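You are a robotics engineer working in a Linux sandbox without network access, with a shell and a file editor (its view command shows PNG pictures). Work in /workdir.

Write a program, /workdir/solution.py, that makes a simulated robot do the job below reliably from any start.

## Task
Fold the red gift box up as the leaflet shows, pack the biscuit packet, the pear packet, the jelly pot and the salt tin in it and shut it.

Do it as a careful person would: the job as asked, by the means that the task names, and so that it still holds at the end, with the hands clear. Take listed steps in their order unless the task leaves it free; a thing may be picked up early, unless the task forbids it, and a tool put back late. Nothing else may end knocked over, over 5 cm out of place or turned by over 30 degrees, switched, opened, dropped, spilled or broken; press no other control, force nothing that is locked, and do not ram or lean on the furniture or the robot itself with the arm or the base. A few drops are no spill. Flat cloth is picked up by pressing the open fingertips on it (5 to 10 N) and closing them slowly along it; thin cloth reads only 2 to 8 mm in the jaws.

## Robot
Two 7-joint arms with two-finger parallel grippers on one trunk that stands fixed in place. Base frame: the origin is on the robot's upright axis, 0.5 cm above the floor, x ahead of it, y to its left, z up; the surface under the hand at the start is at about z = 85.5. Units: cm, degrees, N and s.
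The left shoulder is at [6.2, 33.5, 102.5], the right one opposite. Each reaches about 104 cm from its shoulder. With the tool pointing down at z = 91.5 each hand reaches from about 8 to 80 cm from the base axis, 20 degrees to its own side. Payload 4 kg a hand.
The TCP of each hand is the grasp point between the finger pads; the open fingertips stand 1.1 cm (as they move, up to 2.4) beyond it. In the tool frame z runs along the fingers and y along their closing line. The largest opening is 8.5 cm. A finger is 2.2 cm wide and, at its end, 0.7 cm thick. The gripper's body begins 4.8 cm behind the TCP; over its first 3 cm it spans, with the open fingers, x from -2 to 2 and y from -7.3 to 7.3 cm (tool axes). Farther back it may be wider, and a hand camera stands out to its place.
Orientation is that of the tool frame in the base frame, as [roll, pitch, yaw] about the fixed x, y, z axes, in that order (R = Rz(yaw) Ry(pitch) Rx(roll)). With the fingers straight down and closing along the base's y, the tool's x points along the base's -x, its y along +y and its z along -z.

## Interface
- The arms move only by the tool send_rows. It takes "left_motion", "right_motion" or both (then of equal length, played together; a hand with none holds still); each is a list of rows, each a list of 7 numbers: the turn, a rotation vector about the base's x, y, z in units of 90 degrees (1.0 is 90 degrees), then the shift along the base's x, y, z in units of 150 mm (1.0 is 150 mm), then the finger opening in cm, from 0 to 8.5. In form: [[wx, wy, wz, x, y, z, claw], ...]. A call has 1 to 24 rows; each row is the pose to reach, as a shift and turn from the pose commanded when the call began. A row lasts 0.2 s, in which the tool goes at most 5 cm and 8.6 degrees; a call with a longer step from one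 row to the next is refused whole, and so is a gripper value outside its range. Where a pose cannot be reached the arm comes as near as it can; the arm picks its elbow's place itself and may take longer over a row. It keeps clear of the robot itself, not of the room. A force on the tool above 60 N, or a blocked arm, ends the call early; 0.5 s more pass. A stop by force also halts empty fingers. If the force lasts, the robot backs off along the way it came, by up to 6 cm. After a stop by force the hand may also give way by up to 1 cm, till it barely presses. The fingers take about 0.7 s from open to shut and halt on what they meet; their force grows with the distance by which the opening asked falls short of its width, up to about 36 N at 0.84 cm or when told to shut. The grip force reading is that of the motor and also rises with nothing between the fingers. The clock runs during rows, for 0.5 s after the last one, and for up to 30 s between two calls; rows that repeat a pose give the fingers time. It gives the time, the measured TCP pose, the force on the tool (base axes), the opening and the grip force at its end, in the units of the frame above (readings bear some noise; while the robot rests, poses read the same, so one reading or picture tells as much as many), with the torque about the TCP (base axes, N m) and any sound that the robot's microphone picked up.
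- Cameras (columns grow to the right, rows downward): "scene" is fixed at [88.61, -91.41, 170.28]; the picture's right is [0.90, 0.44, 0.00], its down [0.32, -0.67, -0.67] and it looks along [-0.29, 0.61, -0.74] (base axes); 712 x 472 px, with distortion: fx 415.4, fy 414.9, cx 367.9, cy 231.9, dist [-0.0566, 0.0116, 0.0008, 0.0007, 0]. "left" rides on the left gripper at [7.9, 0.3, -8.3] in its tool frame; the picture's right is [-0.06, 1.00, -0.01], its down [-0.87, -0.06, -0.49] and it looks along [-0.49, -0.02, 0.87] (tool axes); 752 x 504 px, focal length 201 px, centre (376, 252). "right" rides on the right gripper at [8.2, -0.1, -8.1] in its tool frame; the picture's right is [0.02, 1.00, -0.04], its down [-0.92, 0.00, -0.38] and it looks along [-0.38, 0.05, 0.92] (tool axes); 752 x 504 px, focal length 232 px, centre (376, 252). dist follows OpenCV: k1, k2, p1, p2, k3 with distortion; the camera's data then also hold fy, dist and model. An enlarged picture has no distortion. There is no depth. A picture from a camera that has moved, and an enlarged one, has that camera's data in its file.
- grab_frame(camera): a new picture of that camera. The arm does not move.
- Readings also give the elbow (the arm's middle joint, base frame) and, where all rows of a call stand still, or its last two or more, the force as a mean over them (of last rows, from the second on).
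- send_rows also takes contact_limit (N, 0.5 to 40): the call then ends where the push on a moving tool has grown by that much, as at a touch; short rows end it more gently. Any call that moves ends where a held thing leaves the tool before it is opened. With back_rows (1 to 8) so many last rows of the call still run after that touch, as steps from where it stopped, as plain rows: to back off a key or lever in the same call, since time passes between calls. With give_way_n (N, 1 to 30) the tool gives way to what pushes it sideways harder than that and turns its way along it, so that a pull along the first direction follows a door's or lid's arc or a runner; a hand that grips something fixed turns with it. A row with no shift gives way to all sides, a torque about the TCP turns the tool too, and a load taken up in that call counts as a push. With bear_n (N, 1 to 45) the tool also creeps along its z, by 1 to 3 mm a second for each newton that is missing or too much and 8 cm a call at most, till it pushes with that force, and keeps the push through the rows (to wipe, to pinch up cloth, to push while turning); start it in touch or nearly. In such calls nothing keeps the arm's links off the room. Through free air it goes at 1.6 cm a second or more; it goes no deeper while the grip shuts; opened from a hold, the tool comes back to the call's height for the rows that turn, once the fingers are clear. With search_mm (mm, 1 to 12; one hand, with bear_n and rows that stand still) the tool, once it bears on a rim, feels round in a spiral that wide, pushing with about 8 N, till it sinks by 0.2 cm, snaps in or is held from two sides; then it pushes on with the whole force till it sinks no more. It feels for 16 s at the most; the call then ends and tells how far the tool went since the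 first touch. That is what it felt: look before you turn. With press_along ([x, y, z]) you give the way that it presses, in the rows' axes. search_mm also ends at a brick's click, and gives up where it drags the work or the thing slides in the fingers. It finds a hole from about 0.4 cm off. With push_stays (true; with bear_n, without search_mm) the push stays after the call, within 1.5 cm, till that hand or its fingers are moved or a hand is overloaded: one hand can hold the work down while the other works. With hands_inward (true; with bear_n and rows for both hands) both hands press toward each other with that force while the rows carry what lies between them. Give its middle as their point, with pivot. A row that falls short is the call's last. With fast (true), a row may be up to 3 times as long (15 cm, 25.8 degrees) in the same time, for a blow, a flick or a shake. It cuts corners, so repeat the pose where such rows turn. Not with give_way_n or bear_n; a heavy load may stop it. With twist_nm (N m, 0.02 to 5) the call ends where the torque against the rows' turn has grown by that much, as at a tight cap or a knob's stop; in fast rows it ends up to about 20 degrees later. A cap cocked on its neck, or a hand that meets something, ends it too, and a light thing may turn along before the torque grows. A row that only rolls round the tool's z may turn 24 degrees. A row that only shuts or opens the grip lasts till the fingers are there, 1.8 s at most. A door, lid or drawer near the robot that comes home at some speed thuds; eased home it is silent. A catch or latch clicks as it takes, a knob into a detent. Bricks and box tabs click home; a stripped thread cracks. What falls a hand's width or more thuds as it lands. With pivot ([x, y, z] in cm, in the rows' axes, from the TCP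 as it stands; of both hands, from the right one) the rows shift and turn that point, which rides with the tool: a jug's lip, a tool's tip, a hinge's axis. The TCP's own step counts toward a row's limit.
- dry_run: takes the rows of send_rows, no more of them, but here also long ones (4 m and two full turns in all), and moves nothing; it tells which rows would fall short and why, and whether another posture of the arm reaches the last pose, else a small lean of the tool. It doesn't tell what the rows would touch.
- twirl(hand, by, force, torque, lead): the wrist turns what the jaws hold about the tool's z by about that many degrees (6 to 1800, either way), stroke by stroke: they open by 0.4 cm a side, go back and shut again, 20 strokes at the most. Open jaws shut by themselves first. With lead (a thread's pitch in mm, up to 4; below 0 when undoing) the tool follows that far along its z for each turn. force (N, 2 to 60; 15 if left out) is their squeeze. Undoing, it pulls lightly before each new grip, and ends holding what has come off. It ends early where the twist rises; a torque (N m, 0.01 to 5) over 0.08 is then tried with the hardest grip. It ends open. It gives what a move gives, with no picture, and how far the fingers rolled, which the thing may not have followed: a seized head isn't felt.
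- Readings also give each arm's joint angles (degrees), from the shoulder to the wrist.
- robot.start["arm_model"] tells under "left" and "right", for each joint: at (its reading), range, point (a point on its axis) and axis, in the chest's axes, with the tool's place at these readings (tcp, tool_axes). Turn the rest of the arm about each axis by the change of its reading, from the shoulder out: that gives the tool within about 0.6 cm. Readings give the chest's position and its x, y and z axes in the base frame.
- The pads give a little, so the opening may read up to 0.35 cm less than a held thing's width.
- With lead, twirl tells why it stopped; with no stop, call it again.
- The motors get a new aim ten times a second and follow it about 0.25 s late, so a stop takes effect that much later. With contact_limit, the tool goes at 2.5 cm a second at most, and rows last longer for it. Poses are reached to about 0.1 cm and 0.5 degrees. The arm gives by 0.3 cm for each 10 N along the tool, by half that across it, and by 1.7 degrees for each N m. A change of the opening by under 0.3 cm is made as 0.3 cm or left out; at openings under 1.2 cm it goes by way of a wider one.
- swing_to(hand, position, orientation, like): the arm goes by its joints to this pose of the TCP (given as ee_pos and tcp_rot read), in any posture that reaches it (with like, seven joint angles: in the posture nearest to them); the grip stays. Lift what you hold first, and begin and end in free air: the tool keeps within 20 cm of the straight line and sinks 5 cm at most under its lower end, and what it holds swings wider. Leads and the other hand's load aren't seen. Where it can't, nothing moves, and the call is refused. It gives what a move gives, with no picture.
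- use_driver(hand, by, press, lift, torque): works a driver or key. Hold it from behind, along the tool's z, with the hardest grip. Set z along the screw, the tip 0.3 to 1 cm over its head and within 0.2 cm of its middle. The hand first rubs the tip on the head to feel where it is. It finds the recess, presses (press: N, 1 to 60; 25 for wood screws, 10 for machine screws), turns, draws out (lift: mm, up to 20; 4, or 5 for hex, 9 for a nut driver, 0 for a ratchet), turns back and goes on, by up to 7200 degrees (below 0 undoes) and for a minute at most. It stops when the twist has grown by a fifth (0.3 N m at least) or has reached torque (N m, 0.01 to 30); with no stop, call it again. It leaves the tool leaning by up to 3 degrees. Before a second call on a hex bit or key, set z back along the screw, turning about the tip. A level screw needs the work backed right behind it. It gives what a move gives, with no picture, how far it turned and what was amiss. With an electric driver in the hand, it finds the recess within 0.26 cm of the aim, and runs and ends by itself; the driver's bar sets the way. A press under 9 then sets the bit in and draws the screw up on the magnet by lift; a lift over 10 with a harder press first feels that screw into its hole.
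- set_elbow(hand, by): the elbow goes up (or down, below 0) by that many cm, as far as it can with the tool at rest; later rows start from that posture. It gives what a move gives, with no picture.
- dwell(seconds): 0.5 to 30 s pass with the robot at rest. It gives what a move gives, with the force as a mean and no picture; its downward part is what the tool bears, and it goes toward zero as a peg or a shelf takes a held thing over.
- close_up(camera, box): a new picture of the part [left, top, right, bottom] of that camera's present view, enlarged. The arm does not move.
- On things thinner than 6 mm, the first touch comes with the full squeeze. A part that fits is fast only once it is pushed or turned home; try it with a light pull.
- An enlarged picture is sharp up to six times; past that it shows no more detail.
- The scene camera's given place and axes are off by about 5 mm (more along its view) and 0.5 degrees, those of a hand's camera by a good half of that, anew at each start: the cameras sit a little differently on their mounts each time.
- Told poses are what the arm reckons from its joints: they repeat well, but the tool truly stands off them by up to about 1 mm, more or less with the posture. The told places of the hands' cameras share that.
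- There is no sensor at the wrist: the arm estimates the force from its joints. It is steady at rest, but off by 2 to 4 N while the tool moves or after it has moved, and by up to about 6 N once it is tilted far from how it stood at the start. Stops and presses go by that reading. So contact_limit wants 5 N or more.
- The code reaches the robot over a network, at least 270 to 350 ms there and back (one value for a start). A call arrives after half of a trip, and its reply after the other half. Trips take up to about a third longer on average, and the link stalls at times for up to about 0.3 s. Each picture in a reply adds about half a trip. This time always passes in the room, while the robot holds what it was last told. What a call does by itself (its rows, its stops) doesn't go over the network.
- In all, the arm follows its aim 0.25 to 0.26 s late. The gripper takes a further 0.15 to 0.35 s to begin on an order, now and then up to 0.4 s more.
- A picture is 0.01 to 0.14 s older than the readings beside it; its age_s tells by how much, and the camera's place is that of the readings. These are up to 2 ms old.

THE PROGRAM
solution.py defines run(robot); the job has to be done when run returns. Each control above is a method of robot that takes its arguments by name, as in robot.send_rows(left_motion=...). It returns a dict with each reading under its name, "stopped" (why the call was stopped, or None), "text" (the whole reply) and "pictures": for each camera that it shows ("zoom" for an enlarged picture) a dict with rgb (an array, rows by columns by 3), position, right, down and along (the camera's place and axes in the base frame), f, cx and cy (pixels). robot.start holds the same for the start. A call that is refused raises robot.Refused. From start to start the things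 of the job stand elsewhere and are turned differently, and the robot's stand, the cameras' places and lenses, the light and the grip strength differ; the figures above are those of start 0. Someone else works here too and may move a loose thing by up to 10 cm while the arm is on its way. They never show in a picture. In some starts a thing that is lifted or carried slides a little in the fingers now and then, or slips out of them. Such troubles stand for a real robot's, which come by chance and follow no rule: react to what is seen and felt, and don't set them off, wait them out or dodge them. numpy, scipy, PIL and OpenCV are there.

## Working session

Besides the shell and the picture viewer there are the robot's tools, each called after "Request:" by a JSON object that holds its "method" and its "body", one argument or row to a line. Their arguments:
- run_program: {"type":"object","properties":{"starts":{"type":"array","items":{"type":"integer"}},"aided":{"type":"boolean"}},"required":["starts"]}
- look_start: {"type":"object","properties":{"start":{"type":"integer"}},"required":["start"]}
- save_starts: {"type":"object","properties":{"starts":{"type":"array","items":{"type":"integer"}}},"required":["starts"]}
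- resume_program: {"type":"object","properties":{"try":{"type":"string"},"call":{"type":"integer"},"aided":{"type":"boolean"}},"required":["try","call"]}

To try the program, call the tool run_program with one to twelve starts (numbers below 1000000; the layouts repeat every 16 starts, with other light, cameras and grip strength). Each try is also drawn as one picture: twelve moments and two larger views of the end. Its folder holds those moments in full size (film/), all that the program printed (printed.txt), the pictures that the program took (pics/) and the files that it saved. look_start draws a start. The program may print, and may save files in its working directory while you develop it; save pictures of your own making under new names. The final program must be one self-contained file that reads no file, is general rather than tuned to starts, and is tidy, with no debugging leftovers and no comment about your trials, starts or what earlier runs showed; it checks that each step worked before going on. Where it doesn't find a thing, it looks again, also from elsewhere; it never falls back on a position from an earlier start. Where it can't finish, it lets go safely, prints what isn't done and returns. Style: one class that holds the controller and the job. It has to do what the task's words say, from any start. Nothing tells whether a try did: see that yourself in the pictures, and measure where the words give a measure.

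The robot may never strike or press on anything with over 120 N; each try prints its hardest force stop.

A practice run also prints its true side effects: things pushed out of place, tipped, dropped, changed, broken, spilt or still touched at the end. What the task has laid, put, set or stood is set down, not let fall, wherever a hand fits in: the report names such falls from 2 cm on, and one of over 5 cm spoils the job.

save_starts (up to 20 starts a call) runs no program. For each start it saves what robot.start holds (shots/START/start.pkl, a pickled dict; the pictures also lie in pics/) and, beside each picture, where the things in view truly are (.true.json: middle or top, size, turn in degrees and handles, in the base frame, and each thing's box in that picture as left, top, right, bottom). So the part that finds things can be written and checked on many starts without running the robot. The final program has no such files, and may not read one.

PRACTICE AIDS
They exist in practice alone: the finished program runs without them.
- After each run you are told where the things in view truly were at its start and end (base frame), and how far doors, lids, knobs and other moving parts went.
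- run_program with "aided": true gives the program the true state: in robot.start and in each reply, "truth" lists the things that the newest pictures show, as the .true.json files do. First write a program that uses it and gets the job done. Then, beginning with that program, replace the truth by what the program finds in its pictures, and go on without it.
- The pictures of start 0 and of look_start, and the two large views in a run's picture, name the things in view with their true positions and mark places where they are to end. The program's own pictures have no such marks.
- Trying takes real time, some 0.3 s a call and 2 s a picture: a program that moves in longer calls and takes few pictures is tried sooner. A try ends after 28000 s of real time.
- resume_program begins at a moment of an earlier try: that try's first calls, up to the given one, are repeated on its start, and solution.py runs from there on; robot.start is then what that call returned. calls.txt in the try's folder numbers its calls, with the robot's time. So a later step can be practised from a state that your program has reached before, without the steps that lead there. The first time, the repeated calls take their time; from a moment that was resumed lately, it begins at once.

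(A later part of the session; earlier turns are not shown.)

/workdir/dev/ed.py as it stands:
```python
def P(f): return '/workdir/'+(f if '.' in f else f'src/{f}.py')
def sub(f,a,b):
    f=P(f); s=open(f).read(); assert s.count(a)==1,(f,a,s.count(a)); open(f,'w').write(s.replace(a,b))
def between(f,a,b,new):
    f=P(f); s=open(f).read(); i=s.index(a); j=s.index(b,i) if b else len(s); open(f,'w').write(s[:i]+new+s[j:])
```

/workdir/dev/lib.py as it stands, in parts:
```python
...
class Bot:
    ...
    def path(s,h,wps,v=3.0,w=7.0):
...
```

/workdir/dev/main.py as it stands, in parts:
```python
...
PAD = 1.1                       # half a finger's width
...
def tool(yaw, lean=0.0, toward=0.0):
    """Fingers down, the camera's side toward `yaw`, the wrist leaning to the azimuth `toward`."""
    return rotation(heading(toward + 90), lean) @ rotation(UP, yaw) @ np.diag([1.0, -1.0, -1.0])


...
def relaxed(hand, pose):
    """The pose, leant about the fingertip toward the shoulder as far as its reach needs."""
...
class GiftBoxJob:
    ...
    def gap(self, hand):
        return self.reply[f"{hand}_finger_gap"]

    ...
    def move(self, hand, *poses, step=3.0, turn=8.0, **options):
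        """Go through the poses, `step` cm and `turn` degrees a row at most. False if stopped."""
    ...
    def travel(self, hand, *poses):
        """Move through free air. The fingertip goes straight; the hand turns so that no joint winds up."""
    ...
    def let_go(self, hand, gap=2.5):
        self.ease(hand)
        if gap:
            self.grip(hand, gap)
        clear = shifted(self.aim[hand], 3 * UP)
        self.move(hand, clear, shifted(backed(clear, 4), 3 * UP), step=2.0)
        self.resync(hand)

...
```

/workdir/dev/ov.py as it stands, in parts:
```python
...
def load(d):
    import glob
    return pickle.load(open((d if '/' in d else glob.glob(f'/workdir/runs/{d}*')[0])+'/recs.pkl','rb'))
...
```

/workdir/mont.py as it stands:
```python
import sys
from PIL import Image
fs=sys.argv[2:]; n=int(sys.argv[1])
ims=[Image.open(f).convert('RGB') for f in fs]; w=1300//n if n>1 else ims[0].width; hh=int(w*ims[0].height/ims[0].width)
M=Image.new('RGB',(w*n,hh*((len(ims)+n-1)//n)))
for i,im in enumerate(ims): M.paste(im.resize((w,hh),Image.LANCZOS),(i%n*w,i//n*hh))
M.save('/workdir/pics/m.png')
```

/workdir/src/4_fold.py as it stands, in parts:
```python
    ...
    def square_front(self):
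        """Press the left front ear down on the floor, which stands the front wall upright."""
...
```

View /workdir/runs/051_start42/film.png

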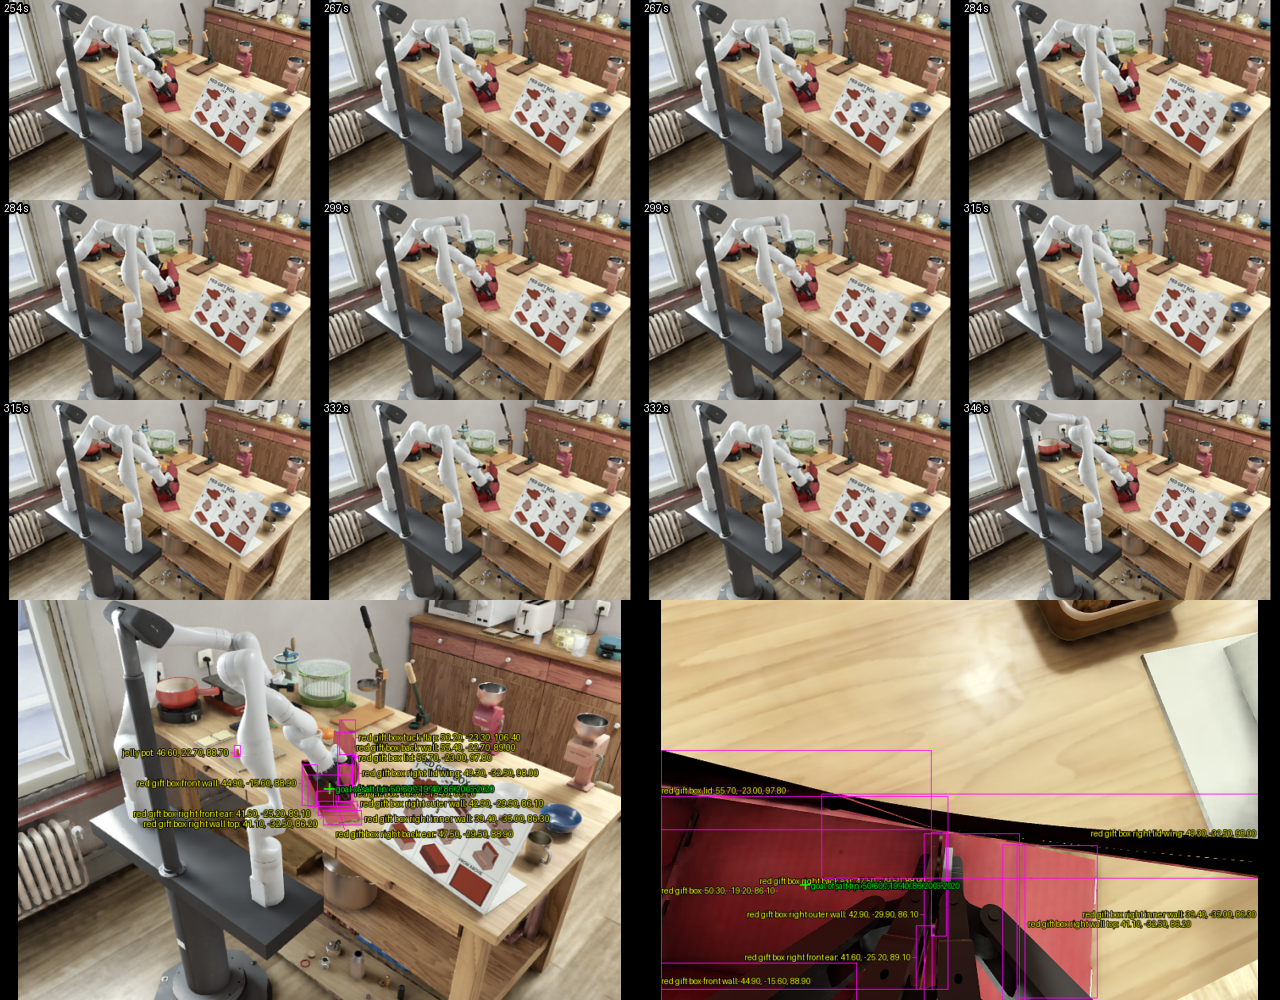

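```bash
cd /workdir && ./res 047_start42 95 '
def at(z): return j.at([-2.6, 9.8, z], tool(50, 20, 130))
def zoom():
    v=j.snap("scene"); c=project(j.camera(v),j.point([0,0,4])); j.robot.close_up(camera="scene",box=[int(c[0]-75),int(c[1]-50),int(c[0]+75),int(c[1]+50)]); j.snap("left")
zoom()
j.move("left",at(8.5),at(6.8)); j.snap("left")
for z in (6.2,5.8,5.4,5.0,4.6):
    j.move("left",at(z),at(z),step=0.3); j.log(j.tf["front"],"front" in j.fresh,j.force("right"))
zoom()
j.move("left",at(9)); j.park("left"); j.snap("left")
def at(u): return j.at([u,5,4.5],tool(0,20,160),corner=(PAD,0))
j.travel("left",shifted(at(-9),6*UP)); j.move("left",at(-9)); j.snap("left")
for u in (-7,-6.6,-6.2,-5.8,-9):
    j.move("left",at(u),at(u),step=0.3); j.log(j.tf["front"],"front" in j.fresh,j.force("right"))
'
```

```text
(no output)
```

Request:
{"method": "resume_program", "body": {
  "try": "047_start42",
  "call": 95,
  "aided": true
}}

```text
start 42: the program ran to its end; ended at 286 s after 24 calls; force stops 0; side effects: gift box right back ear is still touched; picture: runs/052_start42/film.png
truly, at the start (base frame, cm): red gift box middle [49.6, -19.5, 86.0], turned -122.0 degrees; biscuit packet middle [55.8, 22.8, 88.3], turned -122.0 degrees; red gift box inside top [50.0, -19.7, 86.1], turned -122.0 degrees; pear packet middle [52.1, 14.1, 88.3], turned 145.0 degrees; jelly pot middle [46.6, 22.7, 88.7], turned 173.0 degrees; salt tin middle [44.6, 16.8, 88.4], turned 17.0 degrees; serving board middle [49.5, 19.5, 86.5], turned -101.0 degrees; raclette cheese slice middle [45.5, 41.5, 86.7]; red gift box front wall middle [42.0, -14.8, 86.0], turned to 0.0 degrees (shut 90.0, open 0.0); cheese plate middle [49.3, 41.1, 86.3], turned 84.0 degrees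; red gift box right front ear middle [35.5, -25.5, 86.0], turned to -0.0 degrees (shut 90.0, open 0.0); raclette cheese slice middle [53.1, 40.7, 86.7]; red gift box left front ear middle [48.7, -4.2, 86.0], turned to -0.0 degrees (shut 90.0, open 0.0); red gift box right outer wall middle [42.8, -30.5, 86.0], turned to 0.0 degrees (shut 90.0, open 0.0); red gift box right wall top middle [41.2, -33.2, 86.0], turned to 0.0 degrees (shut 90.0, open 0.0); red gift box left outer wall middle [56.5, -8.4, 86.0], turned to 0.0 degrees (shut 90.0, open 0.0)
truly, at the end (base frame, cm): red gift box middle [49.7, -19.3, 86.1], turned -122.0 degrees; red gift box inside top [50.1, -19.5, 86.2], turned -122.0 degrees; pear packet middle [52.1, 14.1, 88.3], turned 145.0 degrees; jelly pot middle [46.6, 22.7, 88.7], turned 173.0 degrees; salt tin middle [44.6, 16.8, 88.4], turned 17.0 degrees; red gift box right back ear middle [47.2, -29.4, 88.7], turned to 88.5 degrees (shut 90.0, open 0.0); red gift box right outer wall middle [42.8, -30.2, 86.1], turned to 1.7 degrees (shut 90.0, open 0.0); red gift box right front ear middle [41.6, -25.8, 88.7], turned to 90.0 degrees (shut 90.0, open 0.0); red gift box right wall top middle [41.1, -32.9, 86.1], turned to 0.1 degrees (shut 90.0, open 0.0); red gift box front wall middle [44.6, -16.1, 89.0], turned to 91.4 degrees (shut 90.0, open 0.0); red gift box right lid wing middle [48.5, -32.1, 98.0], turned to -0.0 degrees (shut 90.0, open 0.0); red gift box left front ear middle [52.2, -9.2, 88.8], turned to 88.7 degrees (shut 90.0, open 0.0); red gift box right inner wall middle [39.4, -35.5, 86.2], turned to -0.0 degrees (shut 90.0, open 0.0); red gift box back wall middle [54.8, -22.5, 89.0], turned to 91.8 degrees (shut 90.0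, open 0.0); red gift box lid middle [54.6, -22.5, 97.9], turned to -1.1 degrees (shut 90.0, open 0.0); red gift box left outer wall middle [56.7, -8.3, 86.2], turned to 0.3 degrees (shut 90.0, open 0.0)
truly, parts that move: red gift box front wall turns from 90 (shut) to 0 (open) degrees: 0 at the start, 0 to 91.8 on the way, 91.4 at the end; red gift box right front ear turns from 90 (shut) to 0 (open) degrees: -0 at the start, -0 to 90 on the way, 90 at the end; red gift box left front ear turns from 90 (shut) to 0 (open) degrees: -0 at the start, -0 to 90.1 on the way, 88.7 at the end; red gift box right outer wall turns from 90 (shut) to 0 (open) degrees: 0 at the start, 0 to 1.7 on the way, 1.7 at the end; red gift box right wall top turns from 90 (shut) to 0 (open) degrees: 0 at the start, 0 to 0.1 on the way, 0.1 at the end; red gift box left outer wall turns from 90 (shut) to 0 (open) degrees: 0 at the start, -1.3 to 0.3 on the way, 0.3 at the end; red gift box right back ear turns from 90 (shut) to 0 (open) degrees: 88.5 at the start, 88.5 to 88.5 on the way, 88.5 at the end; red gift box left lid wing turns from 90 (shut) to 0 (open) degrees: 1.4 at the start, 1.4 to 1.4 on the way, 1.4 at the end
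```

```bash
cd /workdir && cat runs/052*/log.txt | sed 's/ J\[[^]]*\]//' | cut -c1-140; python3 mont.py 2 $(ls runs/052*/pics/*zoom.png)
```

```text
96 zoom RBE=88 RO=2 RFE=90 LBE=96 BW=92 LFE=89
97 zoom
98 zoom
99  l[-2.6,9.9,6.8] F[0,0,2] g0.0 D59 FW=79
100 
101  l[-2.6,9.8,6.2] F[-1,0,3] g0.0 D59
79.0 True [ 0.82256324 -1.13727293 36.5       ]
102  l[-2.6,9.8,5.8] F[0,-1,3] g0.0 D59
79.4 True [ 0.69682687 -0.74460212 35.7       ]
103  l[-2.5,9.8,5.7] F[2,-1,7] g0.0 D59 LBE=95
80.5 True [ 0.72914043 -0.60692193 36.        ]
104  l[-2.3,9.7,5.6] F[3,0,10] g0.0 D59 FW=82
82.1 True [ 0.72914043 -0.60692193 35.9       ]
105  l[-2.2,9.7,5.5] F[3,-1,13] g0.0 D59 FW=84
83.7 True [ 1.03681436 -0.53386887 35.8       ]
106 zoom
107 zoom
108 zoom
109  l[-2.6,9.7,9.0] F[-1,-2,0] g0.0 D60
110 park/travel l[-8.1,24.0,16.0] F[1,-1,2] g0.0 D54 FW=79
111 
112 travel l[-10.0,5.0,10.1] F[-1,-1,1] g0.0 D52
113  l[-10.1,4.9,4.0] F[1,-2,2] g0.0 D50
114 
115  l[-8.0,4.9,4.1] F[-1,-2,1] g0.0 D52
80.2 True [ 0.71719662 -0.96727918 35.4       ]
116  l[-7.7,5.0,4.1] F[0,-2,1] g0.0 D52 FW=86
85.5 True [ 0.6645133  -0.88228231 35.5       ]
117  l[-7.3,4.9,4.1] F[-1,-1,1] g0.0 D52 FW=91
90.9 True [ 0.69682687 -0.74460212 35.6       ]
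118  l[-7.1,5.0,4.1] F[-4,-1,2] g0.0 D53
91.8 True [ 0.9637613  -0.22619494 35.        ]
119  l[-10.1,4.9,4.1] F[1,-1,2] g0.0 D50
91.4 True [ 0.72914043 -0.60692193 35.4       ]
```

View /workdir/pics/m.png

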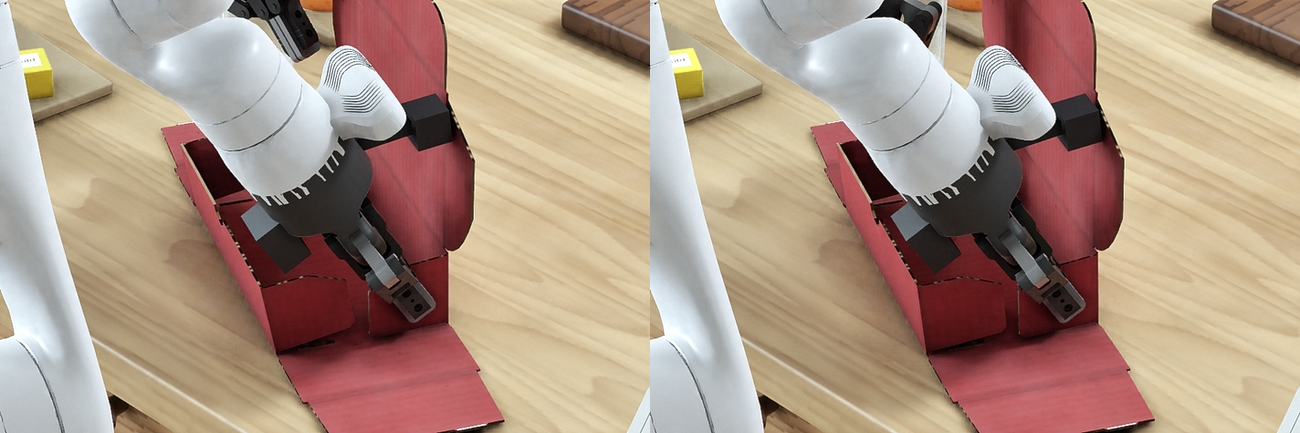

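```bash
cd /workdir && cat > /tmp/e.py <<'EOF'
import sys; sys.path.insert(0,'/workdir/dev')
from ed import *
f='4_fold'
between(f,'        for gap in (3.4, 2.6','        self.let_go(hand)\n        return doubled','''        for gap in (3.4, 2.6, 1.8, 1.2, 0.3):
            self.move(hand, *[at(10.25 - max(gap, 0.5), 2.2, 0, gap)] * 2)
        doubled = 0.5 < self.gap(hand) < 0.9
''')
between(f,'    def square_front','    def push_wing_back','''    def square_front(self):
        """Push the front wall upright again, so that its ears lie low enough for the side to roll over them."""
        def at(u, z):
            return relaxed("left", self.at([u, 5, z], tool(0, 20, 160), corner=(PAD, 0)))

        self.travel("left", at(-9, 9))
        self.move("left", at(-9, 4.5), at(-7.5, 4.5), step=1.5)
        self.move("left", at(-6.0, 4.5), step=0.3)
        self.move("left", at(-9, 4.5), at(-8, 10))

''')
EOF
python3 /tmp/e.py; ./res 047_start42 95 '
j.square_front()
j.snap("left"); j.log("BW",j.tf["back"],j.tf["front"])
j.raise_side("left")
j.roll_side("left")
j.park("left"); j.snap("left"); j.log("BW",j.tf["back"],j.tf["front"])
'
```

```text
(no output)
```

Request:
{"method": "resume_program", "body": {
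  "try": "047_start42",
  "call": 95,
  "aided": true
}}

```text
start 42: the program ran to its end; ended at 342 s after 34 calls; force stops 0; side effects: gift box right back ear is still touched; picture: runs/053_start42/film.png
truly, at the start (base frame, cm): red gift box middle [49.6, -19.5, 86.0], turned -122.0 degrees; biscuit packet middle [55.8, 22.8, 88.3], turned -122.0 degrees; red gift box inside top [50.0, -19.7, 86.1], turned -122.0 degrees; pear packet middle [52.1, 14.1, 88.3], turned 145.0 degrees; jelly pot middle [46.6, 22.7, 88.7], turned 173.0 degrees; salt tin middle [44.6, 16.8, 88.4], turned 17.0 degrees; serving board middle [49.5, 19.5, 86.5], turned -101.0 degrees; raclette cheese slice middle [45.5, 41.5, 86.7]; red gift box front wall middle [42.0, -14.8, 86.0], turned to 0.0 degrees (shut 90.0, open 0.0); cheese plate middle [49.3, 41.1, 86.3], turned 84.0 degrees; red gift box right front ear middle [35.5, -25.5, 86.0], turned to -0.0 degrees (shut 90.0, open 0.0); raclette cheese slice middle [53.1, 40.7, 86.7]; red gift box left front ear middle [48.7, -4.2, 86.0], turned to -0.0 degrees (shut 90.0, open 0.0); red gift box right outer wall middle [42.8, -30.5, 86.0], turned to 0.0 degrees (shut 90.0, open 0.0); red gift box right wall top middle [41.2, -33.2, 86.0], turned to 0.0 degrees (shut 90.0, open 0.0); red gift box left outer wall middle [56.5, -8.4, 86.0], turned to 0.0 degrees (shut 90.0, open 0.0)
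truly, at the end (base frame, cm): red gift box middle [50.1, -19.3, 86.0], turned -124.0 degrees; biscuit packet middle [55.8, 22.8, 88.3], turned -122.0 degrees; red gift box inside top [50.5, -19.6, 86.1], turned -124.0 degrees; pear packet middle [52.1, 14.1, 88.3], turned 145.0 degrees; jelly pot middle [46.6, 22.7, 88.7], turned 173.0 degrees; salt tin middle [44.6, 16.8, 88.4], turned 17.0 degrees; red gift box right back ear middle [47.5, -29.6, 88.9], turned to 87.1 degrees (shut 90.0, open 0.0); red gift box right outer wall middle [42.9, -30.1, 86.2], turned to 3.3 degrees (shut 90.0, open 0.0); red gift box right front ear middle [41.9, -25.6, 88.7], turned to 89.7 degrees (shut 90.0, open 0.0); red gift box right wall top middle [41.1, -32.7, 86.4], turned to 1.1 degrees (shut 90.0, open 0.0); red gift box right lid wing middle [49.3, -32.5, 98.0], turned to -0.0 degrees (shut 90.0, open 0.0); red gift box right inner wall middle [39.4, -35.3, 86.6], turned to 0.7 degrees (shut 90.0, open 0.0); red gift box back wall middle [55.3, -22.8, 88.9], turned to 88.0 degrees (shut 90.0, open 0.0); red gift box lid middle [55.7, -23.0, 97.8], turned to -1.2 degrees (shut 90.0, open 0.0); red gift box front wall middle [45.1, -16.0, 88.9], turned to 91.1 degrees (shut 90.0, open 0.0); red gift box tuck flap middle [56.0, -23.3, 106.4], turned to -0.0 degrees (shut 90.0, open 0.0)
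truly, parts that move: red gift box front wall turns from 90 (shut) to 0 (open) degrees: 0 at the start, 0 to 91.8 on the way, 91.1 at the end; red gift box right front ear turns from 90 (shut) to 0 (open) degrees: -0 at the start, -0 to 90 on the way, 89.7 at the end; red gift box left front ear turns from 90 (shut) to 0 (open) degrees: -0 at the start, -0 to 90.3 on the way, 89.6 at the end; red gift box right outer wall turns from 90 (shut) to 0 (open) degrees: 0 at the start, 0 to 15.6 on the way, 3.3 at the end; red gift box right wall top turns from 90 (shut) to 0 (open) degrees: 0 at the start, 0 to 1.5 on the way, 1.1 at the end; red gift box left outer wall turns from 90 (shut) to 0 (open) degrees: 0 at the start, -1.3 to 90.4 on the way, 89.6 at the end; red gift box right back ear turns from 90 (shut) to 0 (open) degrees: 88.5 at the start, 86.4 to 88.5 on the way, 87.1 at the end; red gift box left lid wing turns from 90 (shut) to 0 (open) degrees: 1.4 at the start, 0.5 to 1.4 on the way, 0.5 at the end
```

```bash
cd /workdir; ./lg 053 95 100; ./lg 053 116 140; python3 - <<'EOF'
import json,glob
for f in glob.glob('/workdir/shots/0/pics/*scene*.true.json'):
    d=json.load(open(f))
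    for t in (d if isinstance(d,list) else d.get('things',[])):
        if 'box' in t['name'] and ('right' in t['name'] or 'wall' in t['name']) and 'left' not in t['name']: print(t['name'],t.get('size'))
EOF
```

```text
96 square_front/travel l[-10.0,4.9,8.6] F[1,-1,2] g0.0 D52 RBE=88 RO=2 RFE=90 LBE=96 BW=92 LFE=89 FW=79
97 square_front l[-8.5,5.0,4.1] F[-1,0,2] g0.0 D51
98 square_front l[-7.2,4.9,4.1] F[-1,-1,1] g0.0 D52 FW=92
99 square_front l[-9.0,4.9,9.5] F[-1,-1,1] g0.0 D53
BW 91.8 91.4
116 slacken_back/press r[4.0,-10.0,1.8] F[0,1,7] g0.2 D34 box[0.2,0.1,-2.2]t0
117 roll_side/travel l[1.3,22.4,7.8] F[-2,-2,2] g4.16 D59 box[0.2,0.1,-3.2]t0
118 roll_side l[1.4,13.0,7.3] F[-1,1,2] g4.16 D59 LT=2 LO=88 box[0.2,0.1,-2.2]t0
119 roll_side l[1.3,8.5,5.0] F[1,-1,2] g4.2 D58 LT=86 LO=90 LI=10 box[0.1,0.1,-2.2]t0
120 roll_side l[0.9,8.2,2.6] F[0,-1,1] g4.2 D58 LT=103 LI=31 box[0.1,0.1,-2.2]t0
121 roll_side l[1.0,8.6,2.2] F[0,-1,2] g3.44/1.2 D58 LI=41 box[0.2,0.1,-2.2]t0
122 roll_side l[1.0,9.1,2.2] F[-1,0,3] g2.48/1.9 D58 LI=52 box[0.2,0.1,-2.2]t0
123 roll_side l[1.0,9.4,2.2] F[-2,0,1] g1.88/4.7 D57 LT=101 LI=62 box[0.2,0.1,-2.2]t0
124 roll_side l[1.0,9.5,2.2] F[-1,-2,2] g1.56/11.9 D57 RO=3 LT=87 LI=80 box[0.2,0.1,-3.2]t0
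125 roll_side l[0.9,9.9,2.3] F[-1,-1,3] g0.68 D57 LT=74 LI=106 box[0.1,0.1,-2.2]t0
126 let_go/grip l[1.0,9.8,2.1] F[0,-1,2] g2.48 D57 LT=83 LI=96 box[0.1,0.1,-2.2]t0
127 roll_side/let_go l[-0.6,9.8,11.9] F[1,-1,1] g2.48 D60 box[0.1,0.1,-2.2]t0
128 park/travel l[-8.0,24.0,15.9] F[1,0,0] g0.0 D54 box[0.1,0.1,-2.2]t0
BW 88.0 91.1
red gift box front wall None
red gift box right front ear None
red gift box right outer wall None
red gift box right wall top None
red gift box back wall None
red gift box right inner wall None
```

```bash
cd /workdir && ./build && cd dev && python3 chk.py 2>&1 | grep -v "The box" | tr '\n' ';'; KIN=0 python3 chk.py 2>&1 | grep -E "square|push_wing" | cut -c1-200
```

```text
0 t774 ;1 t782 r:park(swing);2 t781 r:let_go(j3);3 t784 r:park(swing);4 t798 ;5 t780 r:let_go(j3) r:park(j3,swing);6 t777 ;7 t793 ;8 t777 ;9 t776 ;10 t780 ;11 t788 r:let_go(j3) r:park(j3,swing);12 t774 r:raise_back(j6,ERR=0.4);13 t784 r:let_go(j3) r:park(swing);14 t780 ;15 t814 ;
```

Request:
{"method": "run_program", "body": {
  "starts": [32,35,36,46],
  "aided": true
}}

```text
start 32: the program ran to its end; ended at 705 s after 316 calls; force stops 0; side effects: none; picture: runs/054_start32/film.png
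truly, at the start (base frame, cm): red gift box middle [51.0, -11.0, 85.6], turned -90.0 degrees; biscuit packet middle [57.9, 25.7, 88.0], turned 13.0 degrees; red gift box inside top [51.4, -11.0, 85.7], turned -90.0 degrees; pear packet middle [58.0, 16.9, 87.9], turned 37.0 degrees; jelly pot middle [49.5, 16.2, 88.5], turned 45.0 degrees; salt tin middle [47.8, 25.2, 88.0], turned 12.0 degrees; red gift box front wall middle [42.0, -11.0, 85.6], turned to 0.0 degrees (shut 90.0, open 0.0); serving board middle [55.1, 21.7, 86.1], turned -98.0 degrees; red gift box left front ear middle [42.2, 1.6, 85.6], turned to -0.0 degrees (shut 90.0, open 0.0); red gift box right front ear middle [42.1, -23.5, 85.6], turned to -0.0 degrees (shut 90.0, open 0.0); red gift box left inner wall middle [51.1, 8.2, 85.6], turned to 0.0 degrees (shut 90.0, open 0.0); red gift box left outer wall middle [51.1, 2.0, 85.6], turned to 0.0 degrees (shut 90.0, open 0.0); red gift box right outer wall middle [50.9, -24.0, 85.6], turned to 0.0 degrees (shut 90.0, open 0.0); red gift box left wall top middle [51.1, 5.1, 85.6], turned to 0.0 degrees (shut 90.0, open 0.0); raclette cheese slice middle [50.0, 45.1, 86.3]; red gift box right wall top middle [50.9, -27.1, 85.6], turned to 0.0 degrees (shut 90.0, open 0.0)
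truly, at the end (base frame, cm): red gift box middle [49.9, -7.6, 85.6], turned -96.0 degrees; biscuit packet middle [50.6, -3.8, 87.0], turned -5.0 degrees; red gift box inside top [50.3, -7.7, 85.7], turned -96.0 degrees; pear packet middle [58.0, 16.9, 87.9], turned 37.0 degrees; jelly pot middle [49.7, 17.3, 88.5], turned 46.0 degrees; salt tin middle [47.8, 25.2, 88.0], turned 12.0 degrees; red gift box right lid wing middle [55.8, -17.4, 98.0], turned to 91.5 degrees (shut 90.0, open 0.0); red gift box tuck flap middle [59.5, -8.6, 104.4], turned to 60.6 degrees (shut 90.0, open 0.0); raclette cheese slice middle [50.0, 45.1, 86.3]; fondue warmer heat dial middle [59.1, 64.1, 88.5], turned to 0.0 degrees (shut 0.0, open 90.0); cheese plate middle [53.8, 44.7, 85.9], turned 83.0 degrees; fondue pot middle [62.6, 71.2, 96.4], turned -67.0 degrees; raclette cheese slice middle [57.6, 44.2, 86.3]; red gift box lid middle [58.5, -8.5, 96.8], turned to -24.0 degrees (shut 90.0, open 0.0); red gift box right wall top middle [49.0, -17.5, 91.4], turned to 90.2 degrees (shut 90.0, open 0.0); raclette pan middle [68.0, 40.1, 86.6], turned -7.0 degrees
truly, parts that move: red gift box front wall turns from 90 (shut) to 0 (open) degrees: 0 at the start, 0 to 150.8 on the way, 89.6 at the end; red gift box left front ear turns from 90 (shut) to 0 (open) degrees: -0 at the start, -30.4 to 151 on the way, 89.5 at the end; red gift box right front ear turns from 90 (shut) to 0 (open) degrees: -0 at the start, -30.4 to 150 on the way, 89.5 at the end; red gift box left inner wall turns from 90 (shut) to 0 (open) degrees: 0 at the start, 0 to 102.2 on the way, 88.9 at the end; red gift box left outer wall turns from 90 (shut) to 0 (open) degrees: 0 at the start, -1.4 to 90.4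 on the way, 89.6 at the end; red gift box right outer wall turns from 90 (shut) to 0 (open) degrees: 0 at the start, 0 to 90.4 on the way, 89.6 at the end; red gift box left wall top turns from 90 (shut) to 0 (open) degrees: 0 at the start, 0 to 103.8 on the way, 91.3 at the end; red gift box right wall top turns from 90 (shut) to 0 (open) degrees: 0 at the start, 0 to 103.7 on the way, 90.2 at the end
Stopped: the biscuit packet isn't to be seen. Not done: pack the biscuit packet, pack the pear packet, pack the jelly pot, pack the salt tin, shut the box.

start 35: the program ran to its end; ended at 874 s after 375 calls; force stops 0; side effects: none; picture: runs/054_start35/film.png
truly, at the start (base frame, cm): red gift box middle [46.1, -26.4, 85.3], turned -127.0 degrees; biscuit packet middle [48.1, 15.7, 87.7], turned 84.0 degrees; red gift box inside top [46.4, -26.6, 85.4], turned -127.0 degrees; pear packet middle [40.2, 18.8, 87.7], turned -20.0 degrees; jelly pot middle [40.8, 8.8, 88.0], turned 2.0 degrees; salt tin middle [47.2, 7.8, 87.7], turned 45.0 degrees; red gift box front wall middle [38.9, -20.9, 85.3], turned to 0.0 degrees (shut 90.0, open 0.0); red gift box left front ear middle [46.6, -11.0, 85.3], turned to -0.0 degrees (shut 90.0, open 0.0); red gift box right front ear middle [31.4, -31.0, 85.3], turned to -0.0 degrees (shut 90.0, open 0.0); red gift box left outer wall middle [53.9, -16.0, 85.3], turned to 0.0 degrees (shut 90.0, open 0.0); red gift box right outer wall middle [38.2, -36.7, 85.3], turned to 0.0 degrees (shut 90.0, open 0.0); red gift box back wall middle [53.2, -31.8, 85.3], turned to -0.0 degrees (shut 90.0, open 0.0); red gift box left wall top middle [55.8, -13.5, 85.3], turned to 0.0 degrees (shut 90.0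, open 0.0); serving board middle [44.2, 12.7, 85.8], turned 3.0 degrees; red gift box right wall top middle [36.3, -39.2, 85.3], turned to 0.0 degrees (shut 90.0, open 0.0); red gift box left inner wall middle [57.7, -11.0, 85.3], turned to 0.0 degrees (shut 90.0, open 0.0)
truly, at the end (base frame, cm): serving board middle [44.2, 12.7, 85.8], turned 3.0 degrees; juice glass middle [61.4, 11.3, 89.6], turned 91.0 degrees; red gift box left wall top middle [53.3, -8.6, 91.2], turned to 90.3 degrees (shut 90.0, open 0.0); juice glass middle [61.8, -0.8, 89.6], turned 77.0 degrees; red gift box left outer wall middle [53.3, -8.4, 88.3], turned to 89.6 degrees (shut 90.0, open 0.0); red gift box right wall top middle [49.3, -27.9, 91.1], turned to 91.2 degrees (shut 90.0, open 0.0); red gift box left lid wing middle [53.1, -9.2, 88.8], turned to 88.9 degrees (shut 90.0, open 0.0); red gift box left inner wall middle [53.2, -8.9, 88.3], turned to 89.7 degrees (shut 90.0, open 0.0); red gift box right lid wing middle [49.3, -27.3, 88.8], turned to 89.8 degrees (shut 90.0, open 0.0); red gift box right outer wall middle [49.2, -28.2, 88.3], turned to 89.6 degrees (shut 90.0, open 0.0); red gift box right inner wall middle [49.3, -27.7, 88.3], turned to 89.1 degrees (shut 90.0, open 0.0); red gift box lid middle [51.3, -18.3, 90.9], turned to 91.5 degrees (shut 90.0, open 0.0); red gift box front wall middle [45.3, -17.0, 88.2], turned to 89.4 degrees (shut 90.0, open 0.0); red gift box tuck flap middle [45.5, -17.1, 88.1], turned to 88.0 degrees (shut 90.0, open 0.0); red gift box back wall middle [57.2, -19.5, 88.3], turned to 90.5 degrees (shut 90.0, open 0.0); walnut middle [58.7, -55.6, 87.1], turned 139.0 degrees
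truly, parts that move: red gift box front wall turns from 90 (shut) to 0 (open) degrees: 0 at the start, 0 to 150.2 on the way, 89.4 at the end; red gift box left front ear turns from 90 (shut) to 0 (open) degrees: -0 at the start, -27.7 to 149.6 on the way, 89.5 at the end; red gift box right front ear turns from 90 (shut) to 0 (open) degrees: -0 at the start, -27.7 to 147.5 on the way, 89.5 at the end; red gift box left outer wall turns from 90 (shut) to 0 (open) degrees: 0 at the start, -0.4 to 90.4 on the way, 89.6 at the end; red gift box right outer wall turns from 90 (shut) to 0 (open) degrees: 0 at the start, 0 to 90.4 on the way, 89.6 at the end; red gift box back wall turns from 90 (shut) to 0 (open) degrees: -0 at the start, -0 to 91.8 on the way, 90.5 at the end; red gift box left wall top turns from 90 (shut) to 0 (open) degrees: 0 at the start, 0 to 103.9 on the way, 90.3 at the end; red gift box right wall top turns from 90 (shut) to 0 (open) degrees: 0 at the start, 0 to 104 on the way, 91.2 at the end
The box is folded, packed and shut.

start 36: the program ran to its end; ended at 955 s after 413 calls; force stops 0; side effects: none; picture: runs/054_start36/film.png
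truly, at the start (base frame, cm): red gift box middle [57.2, -29.8, 85.4], turned -92.0 degrees; biscuit packet middle [62.2, 14.5, 87.9], turned -105.0 degrees; red gift box inside top [57.6, -29.8, 85.5], turned -92.0 degrees; pear packet middle [57.5, 5.9, 87.7], turned 65.0 degrees; jelly pot middle [52.7, 18.9, 88.1], turned 28.0 degrees; salt tin middle [52.2, 7.4, 87.7], turned -125.0 degrees; red gift box left front ear middle [48.8, -16.9, 85.4], turned to -0.0 degrees (shut 90.0, open 0.0); red gift box front wall middle [48.2, -29.5, 85.4], turned to 0.0 degrees (shut 90.0, open 0.0); serving board middle [57.0, 11.2, 85.9], turned -102.0 degrees; red gift box left outer wall middle [57.6, -16.8, 85.4], turned to 0.0 degrees (shut 90.0, open 0.0); red gift box left wall top middle [57.7, -13.7, 85.4], turned to 0.0 degrees (shut 90.0, open 0.0); red gift box left inner wall middle [57.8, -10.6, 85.4], turned to 0.0 degrees (shut 90.0, open 0.0); red gift box right front ear middle [47.9, -42.0, 85.4], turned to -0.0 degrees (shut 90.0, open 0.0); raclette cheese slice middle [52.0, 38.2, 86.1]
truly, at the end (base frame, cm): serving board middle [57.0, 11.2, 85.9], turned -102.0 degrees; red gift box left wall top middle [57.6, -9.2, 91.2], turned to 90.7 degrees (shut 90.0, open 0.0); red gift box right wall top middle [50.7, -27.7, 91.2], turned to 89.4 degrees (shut 90.0, open 0.0); red gift box left outer wall middle [57.7, -9.0, 88.3], turned to 89.6 degrees (shut 90.0, open 0.0); red gift box left lid wing middle [57.3, -9.8, 88.8], turned to 91.1 degrees (shut 90.0, open 0.0); red gift box left inner wall middle [57.5, -9.5, 88.3], turned to 89.3 degrees (shut 90.0, open 0.0); juice glass middle [72.7, 4.6, 89.5], turned 54.0 degrees; red gift box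 right lid wing middle [50.8, -27.1, 88.8], turned to 90.2 degrees (shut 90.0, open 0.0); red gift box right outer wall middle [50.6, -27.9, 88.3], turned to 89.6 degrees (shut 90.0, open 0.0); red gift box right inner wall middle [50.8, -27.5, 88.3], turned to 90.8 degrees (shut 90.0, open 0.0); juice glass middle [75.2, 15.4, 89.5], turned 123.0 degrees; red gift box lid middle [54.2, -18.5, 91.0], turned to 91.5 degrees (shut 90.0, open 0.0); red gift box front wall middle [48.4, -16.3, 88.2], turned to 89.3 degrees (shut 90.0, open 0.0); red gift box tuck flap middle [48.6, -16.4, 88.1], turned to 88.0 degrees (shut 90.0, open 0.0); red gift box back wall middle [59.8, -20.6, 88.3], turned to 90.5 degrees (shut 90.0, open 0.0); walnut middle [66.9, -54.9, 87.1], turned 136.0 degrees
truly, parts that move: red gift box left front ear turns from 90 (shut) to 0 (open) degrees: -0 at the start, -27.7 to 157.1 on the way, 89.5 at the end; red gift box front wall turns from 90 (shut) to 0 (open) degrees: 0 at the start, 0 to 150.1 on the way, 89.3 at the end; red gift box left outer wall turns from 90 (shut) to 0 (open) degrees: 0 at the start, 0 to 90.5 on the way, 89.6 at the end; red gift box left wall top turns from 90 (shut) to 0 (open) degrees: 0 at the start, 0 to 103.5 on the way, 90.7 at the end; red gift box left inner wall turns from 90 (shut) to 0 (open) degrees: 0 at the start, 0 to 105.2 on the way, 89.3 at the end; red gift box right front ear turns from 90 (shut) to 0 (open) degrees: -0 at the start, -27.7 to 147.2 on the way, 89.5 at the end; red gift box left back ear turns from 90 (shut) to 0 (open) degrees: 0 at the start, 0 to 152.8 on the way, 89.5 at the end; red gift box right outer wall turns from 90 (shut) to 0 (open) degrees: 0 at the start, 0 to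 90.4 on the way, 89.6 at the end
The box is folded, packed and shut.

start 46: the program ran to its end; ended at 534 s after 200 calls; force stops 0; side effects: none; picture: runs/054_start46/film.png
truly, at the start (base frame, cm): red gift box middle [54.8, -33.6, 86.7], turned -114.0 degrees; biscuit packet middle [51.1, 11.8, 89.0], turned 42.0 degrees; red gift box inside top [55.1, -33.8, 86.8], turned -114.0 degrees; pear packet middle [57.1, 8.6, 89.1], turned -123.0 degrees; jelly pot middle [53.1, -0.1, 89.5], turned -129.0 degrees; salt tin middle [45.0, 1.3, 89.2], turned -50.0 degrees; serving board middle [51.9, 4.6, 87.2], turned -20.0 degrees; raclette cheese slice middle [47.9, 27.3, 87.5]; cheese plate middle [51.6, 27.0, 87.1], turned 85.0 degrees; raclette cheese slice middle [55.4, 26.6, 87.5]; red gift box front wall middle [46.6, -30.0, 86.7], turned to 0.0 degrees (shut 90.0, open 0.0); red gift box right front ear middle [41.6, -41.5, 86.7], turned to -0.0 degrees (shut 90.0, open 0.0); raclette pan middle [65.9, 22.9, 87.7], turned -5.0 degrees; red gift box left front ear middle [51.8, -18.6, 86.7], turned to -0.0 degrees (shut 90.0, open 0.0); juice glass middle [73.2, 3.9, 91.0], turned 93.0 degrees; red gift box right outer wall middle [49.5, -45.5, 86.7], turned to 0.0 degrees (shut 90.0, open 0.0)
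truly, at the end (base frame, cm): red gift box middle [54.2, -33.0, 86.8], turned -116.0 degrees; biscuit packet middle [51.1, 11.8, 89.0], turned 42.0 degrees; red gift box inside top [54.6, -33.1, 86.9], turned -116.0 degrees; pear packet middle [57.1, 8.6, 89.1], turned -123.0 degrees; jelly pot middle [53.1, -0.1, 89.5], turned -129.0 degrees; salt tin middle [45.0, 1.3, 89.2], turned -50.0 degrees; red gift box right back ear middle [55.7, -44.7, 90.6], turned to 87.9 degrees (shut 90.0, open 0.0); red gift box right front ear middle [46.8, -40.4, 89.6], turned to 88.3 degrees (shut 90.0, open 0.0); red gift box right outer wall middle [48.6, -44.7, 86.8], turned to 0.1 degrees (shut 90.0, open 0.0); red gift box right wall top middle [47.2, -47.5, 86.8], turned to 0.1 degrees (shut 90.0, open 0.0); red gift box right lid wing middle [62.9, -49.9, 94.6], turned to 0.0 degrees (shut 90.0, open 0.0); red gift box right inner wall middle [45.9, -50.3, 86.8], turned to 0.1 degrees (shut 90.0, open 0.0); red gift box front wall middle [48.7, -30.2, 89.6], turned to 87.8 degrees (shut 90.0, open 0.0); red gift box back wall middle [61.7, -36.6, 88.7], turned to 40.9 degrees (shut 90.0, open 0.0); red gift box lid middle [67.8, -39.5, 94.5], turned to -0.3 degrees (shut 90.0, open 0.0); red gift box left front ear middle [55.6, -21.9, 89.6], turned to 74.5 degrees (shut 90.0, open 0.0)
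truly, parts that move: red gift box front wall turns from 90 (shut) to 0 (open) degrees: 0 at the start, 0 to 150.5 on the way, 87.8 at the end; red gift box right front ear turns from 90 (shut) to 0 (open) degrees: -0 at the start, -29.1 to 149.1 on the way, 88.3 at the end; red gift box left front ear turns from 90 (shut) to 0 (open) degrees: -0 at the start, -29.1 to 148.1 on the way, 74.5 at the end; red gift box right outer wall turns from 90 (shut) to 0 (open) degrees: 0 at the start, -0.9 to 1.8 on the way, 0.1 at the end; red gift box right wall top turns from 90 (shut) to 0 (open) degrees: 0 at the start, 0 to 0.1 on the way, 0.1 at the end; red gift box right inner wall turns from 90 (shut) to 0 (open) degrees: 0 at the start, 0 to 0.1 on the way, 0.1 at the end; red gift box left outer wall turns from 90 (shut) to 0 (open) degrees: 0 at the start, 0 to 0.8 on the way, 0.7 at the end; red gift box left wall top turns from 90 (shut) to 0 (open) degrees: 0 at the start, 0 to 0.1 on the way, 0.1 at the end
Stopped: the left side doesn't roll over. Not done: fold its walls, crease its lid, make room for packing, pack the biscuit packet, pack the pear packet, pack the jelly pot, pack the salt tin, shut the box.
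```

```bash
cd /workdir; ls; cat build; cat lg; wc -l src/*; ls runs* 2>/dev/null | tail -20
```

```text
__pycache__
build
dev
jl
last
lg
mont.py
pics
res
runs
shots
solution.py
src
src_bak1
start0
summ.py
#!/bin/bash
cd /workdir; cat src/*.py > dev/main.py; if [ "$1" = final ]; then cp dev/main.py solution.py; else cat dev/main.py dev/dbg.py "$@" > solution.py; fi; python3 -m py_compile solution.py
#!/bin/bash
# ./lg RUNDIRPREFIX from to
awk -v a=$2 -v b=$3 '{ if ($1 ~ /^[0-9]+$/) n=$1; if (n>=a && n<=b) print }' /workdir/runs/$1*/log.txt | sed -e "s/ J\[[^]]*\]/${J:+&}/; s/_run_module_as_main.//" | grep -Ev '^[0-9]+ [a-z_/]*( box[^ ]*)?$' | cut -c1-${W:-170}
  255 src/1_head.py
  148 src/2_motion.py
  220 src/3_vision.py
  370 src/4_fold.py
  219 src/5_pack.py
   67 src/6_shut.py
   28 src/9_tail.py
 1307 total
045_start34
045_start35
045_start36
045_start39
045_start42
045_start43
045_start46
046_start32
047_start32
047_start42
048_start42
049_start42
050_start42
051_start42
052_start42
053_start42
054_start32
054_start35
054_start36
054_start46
```

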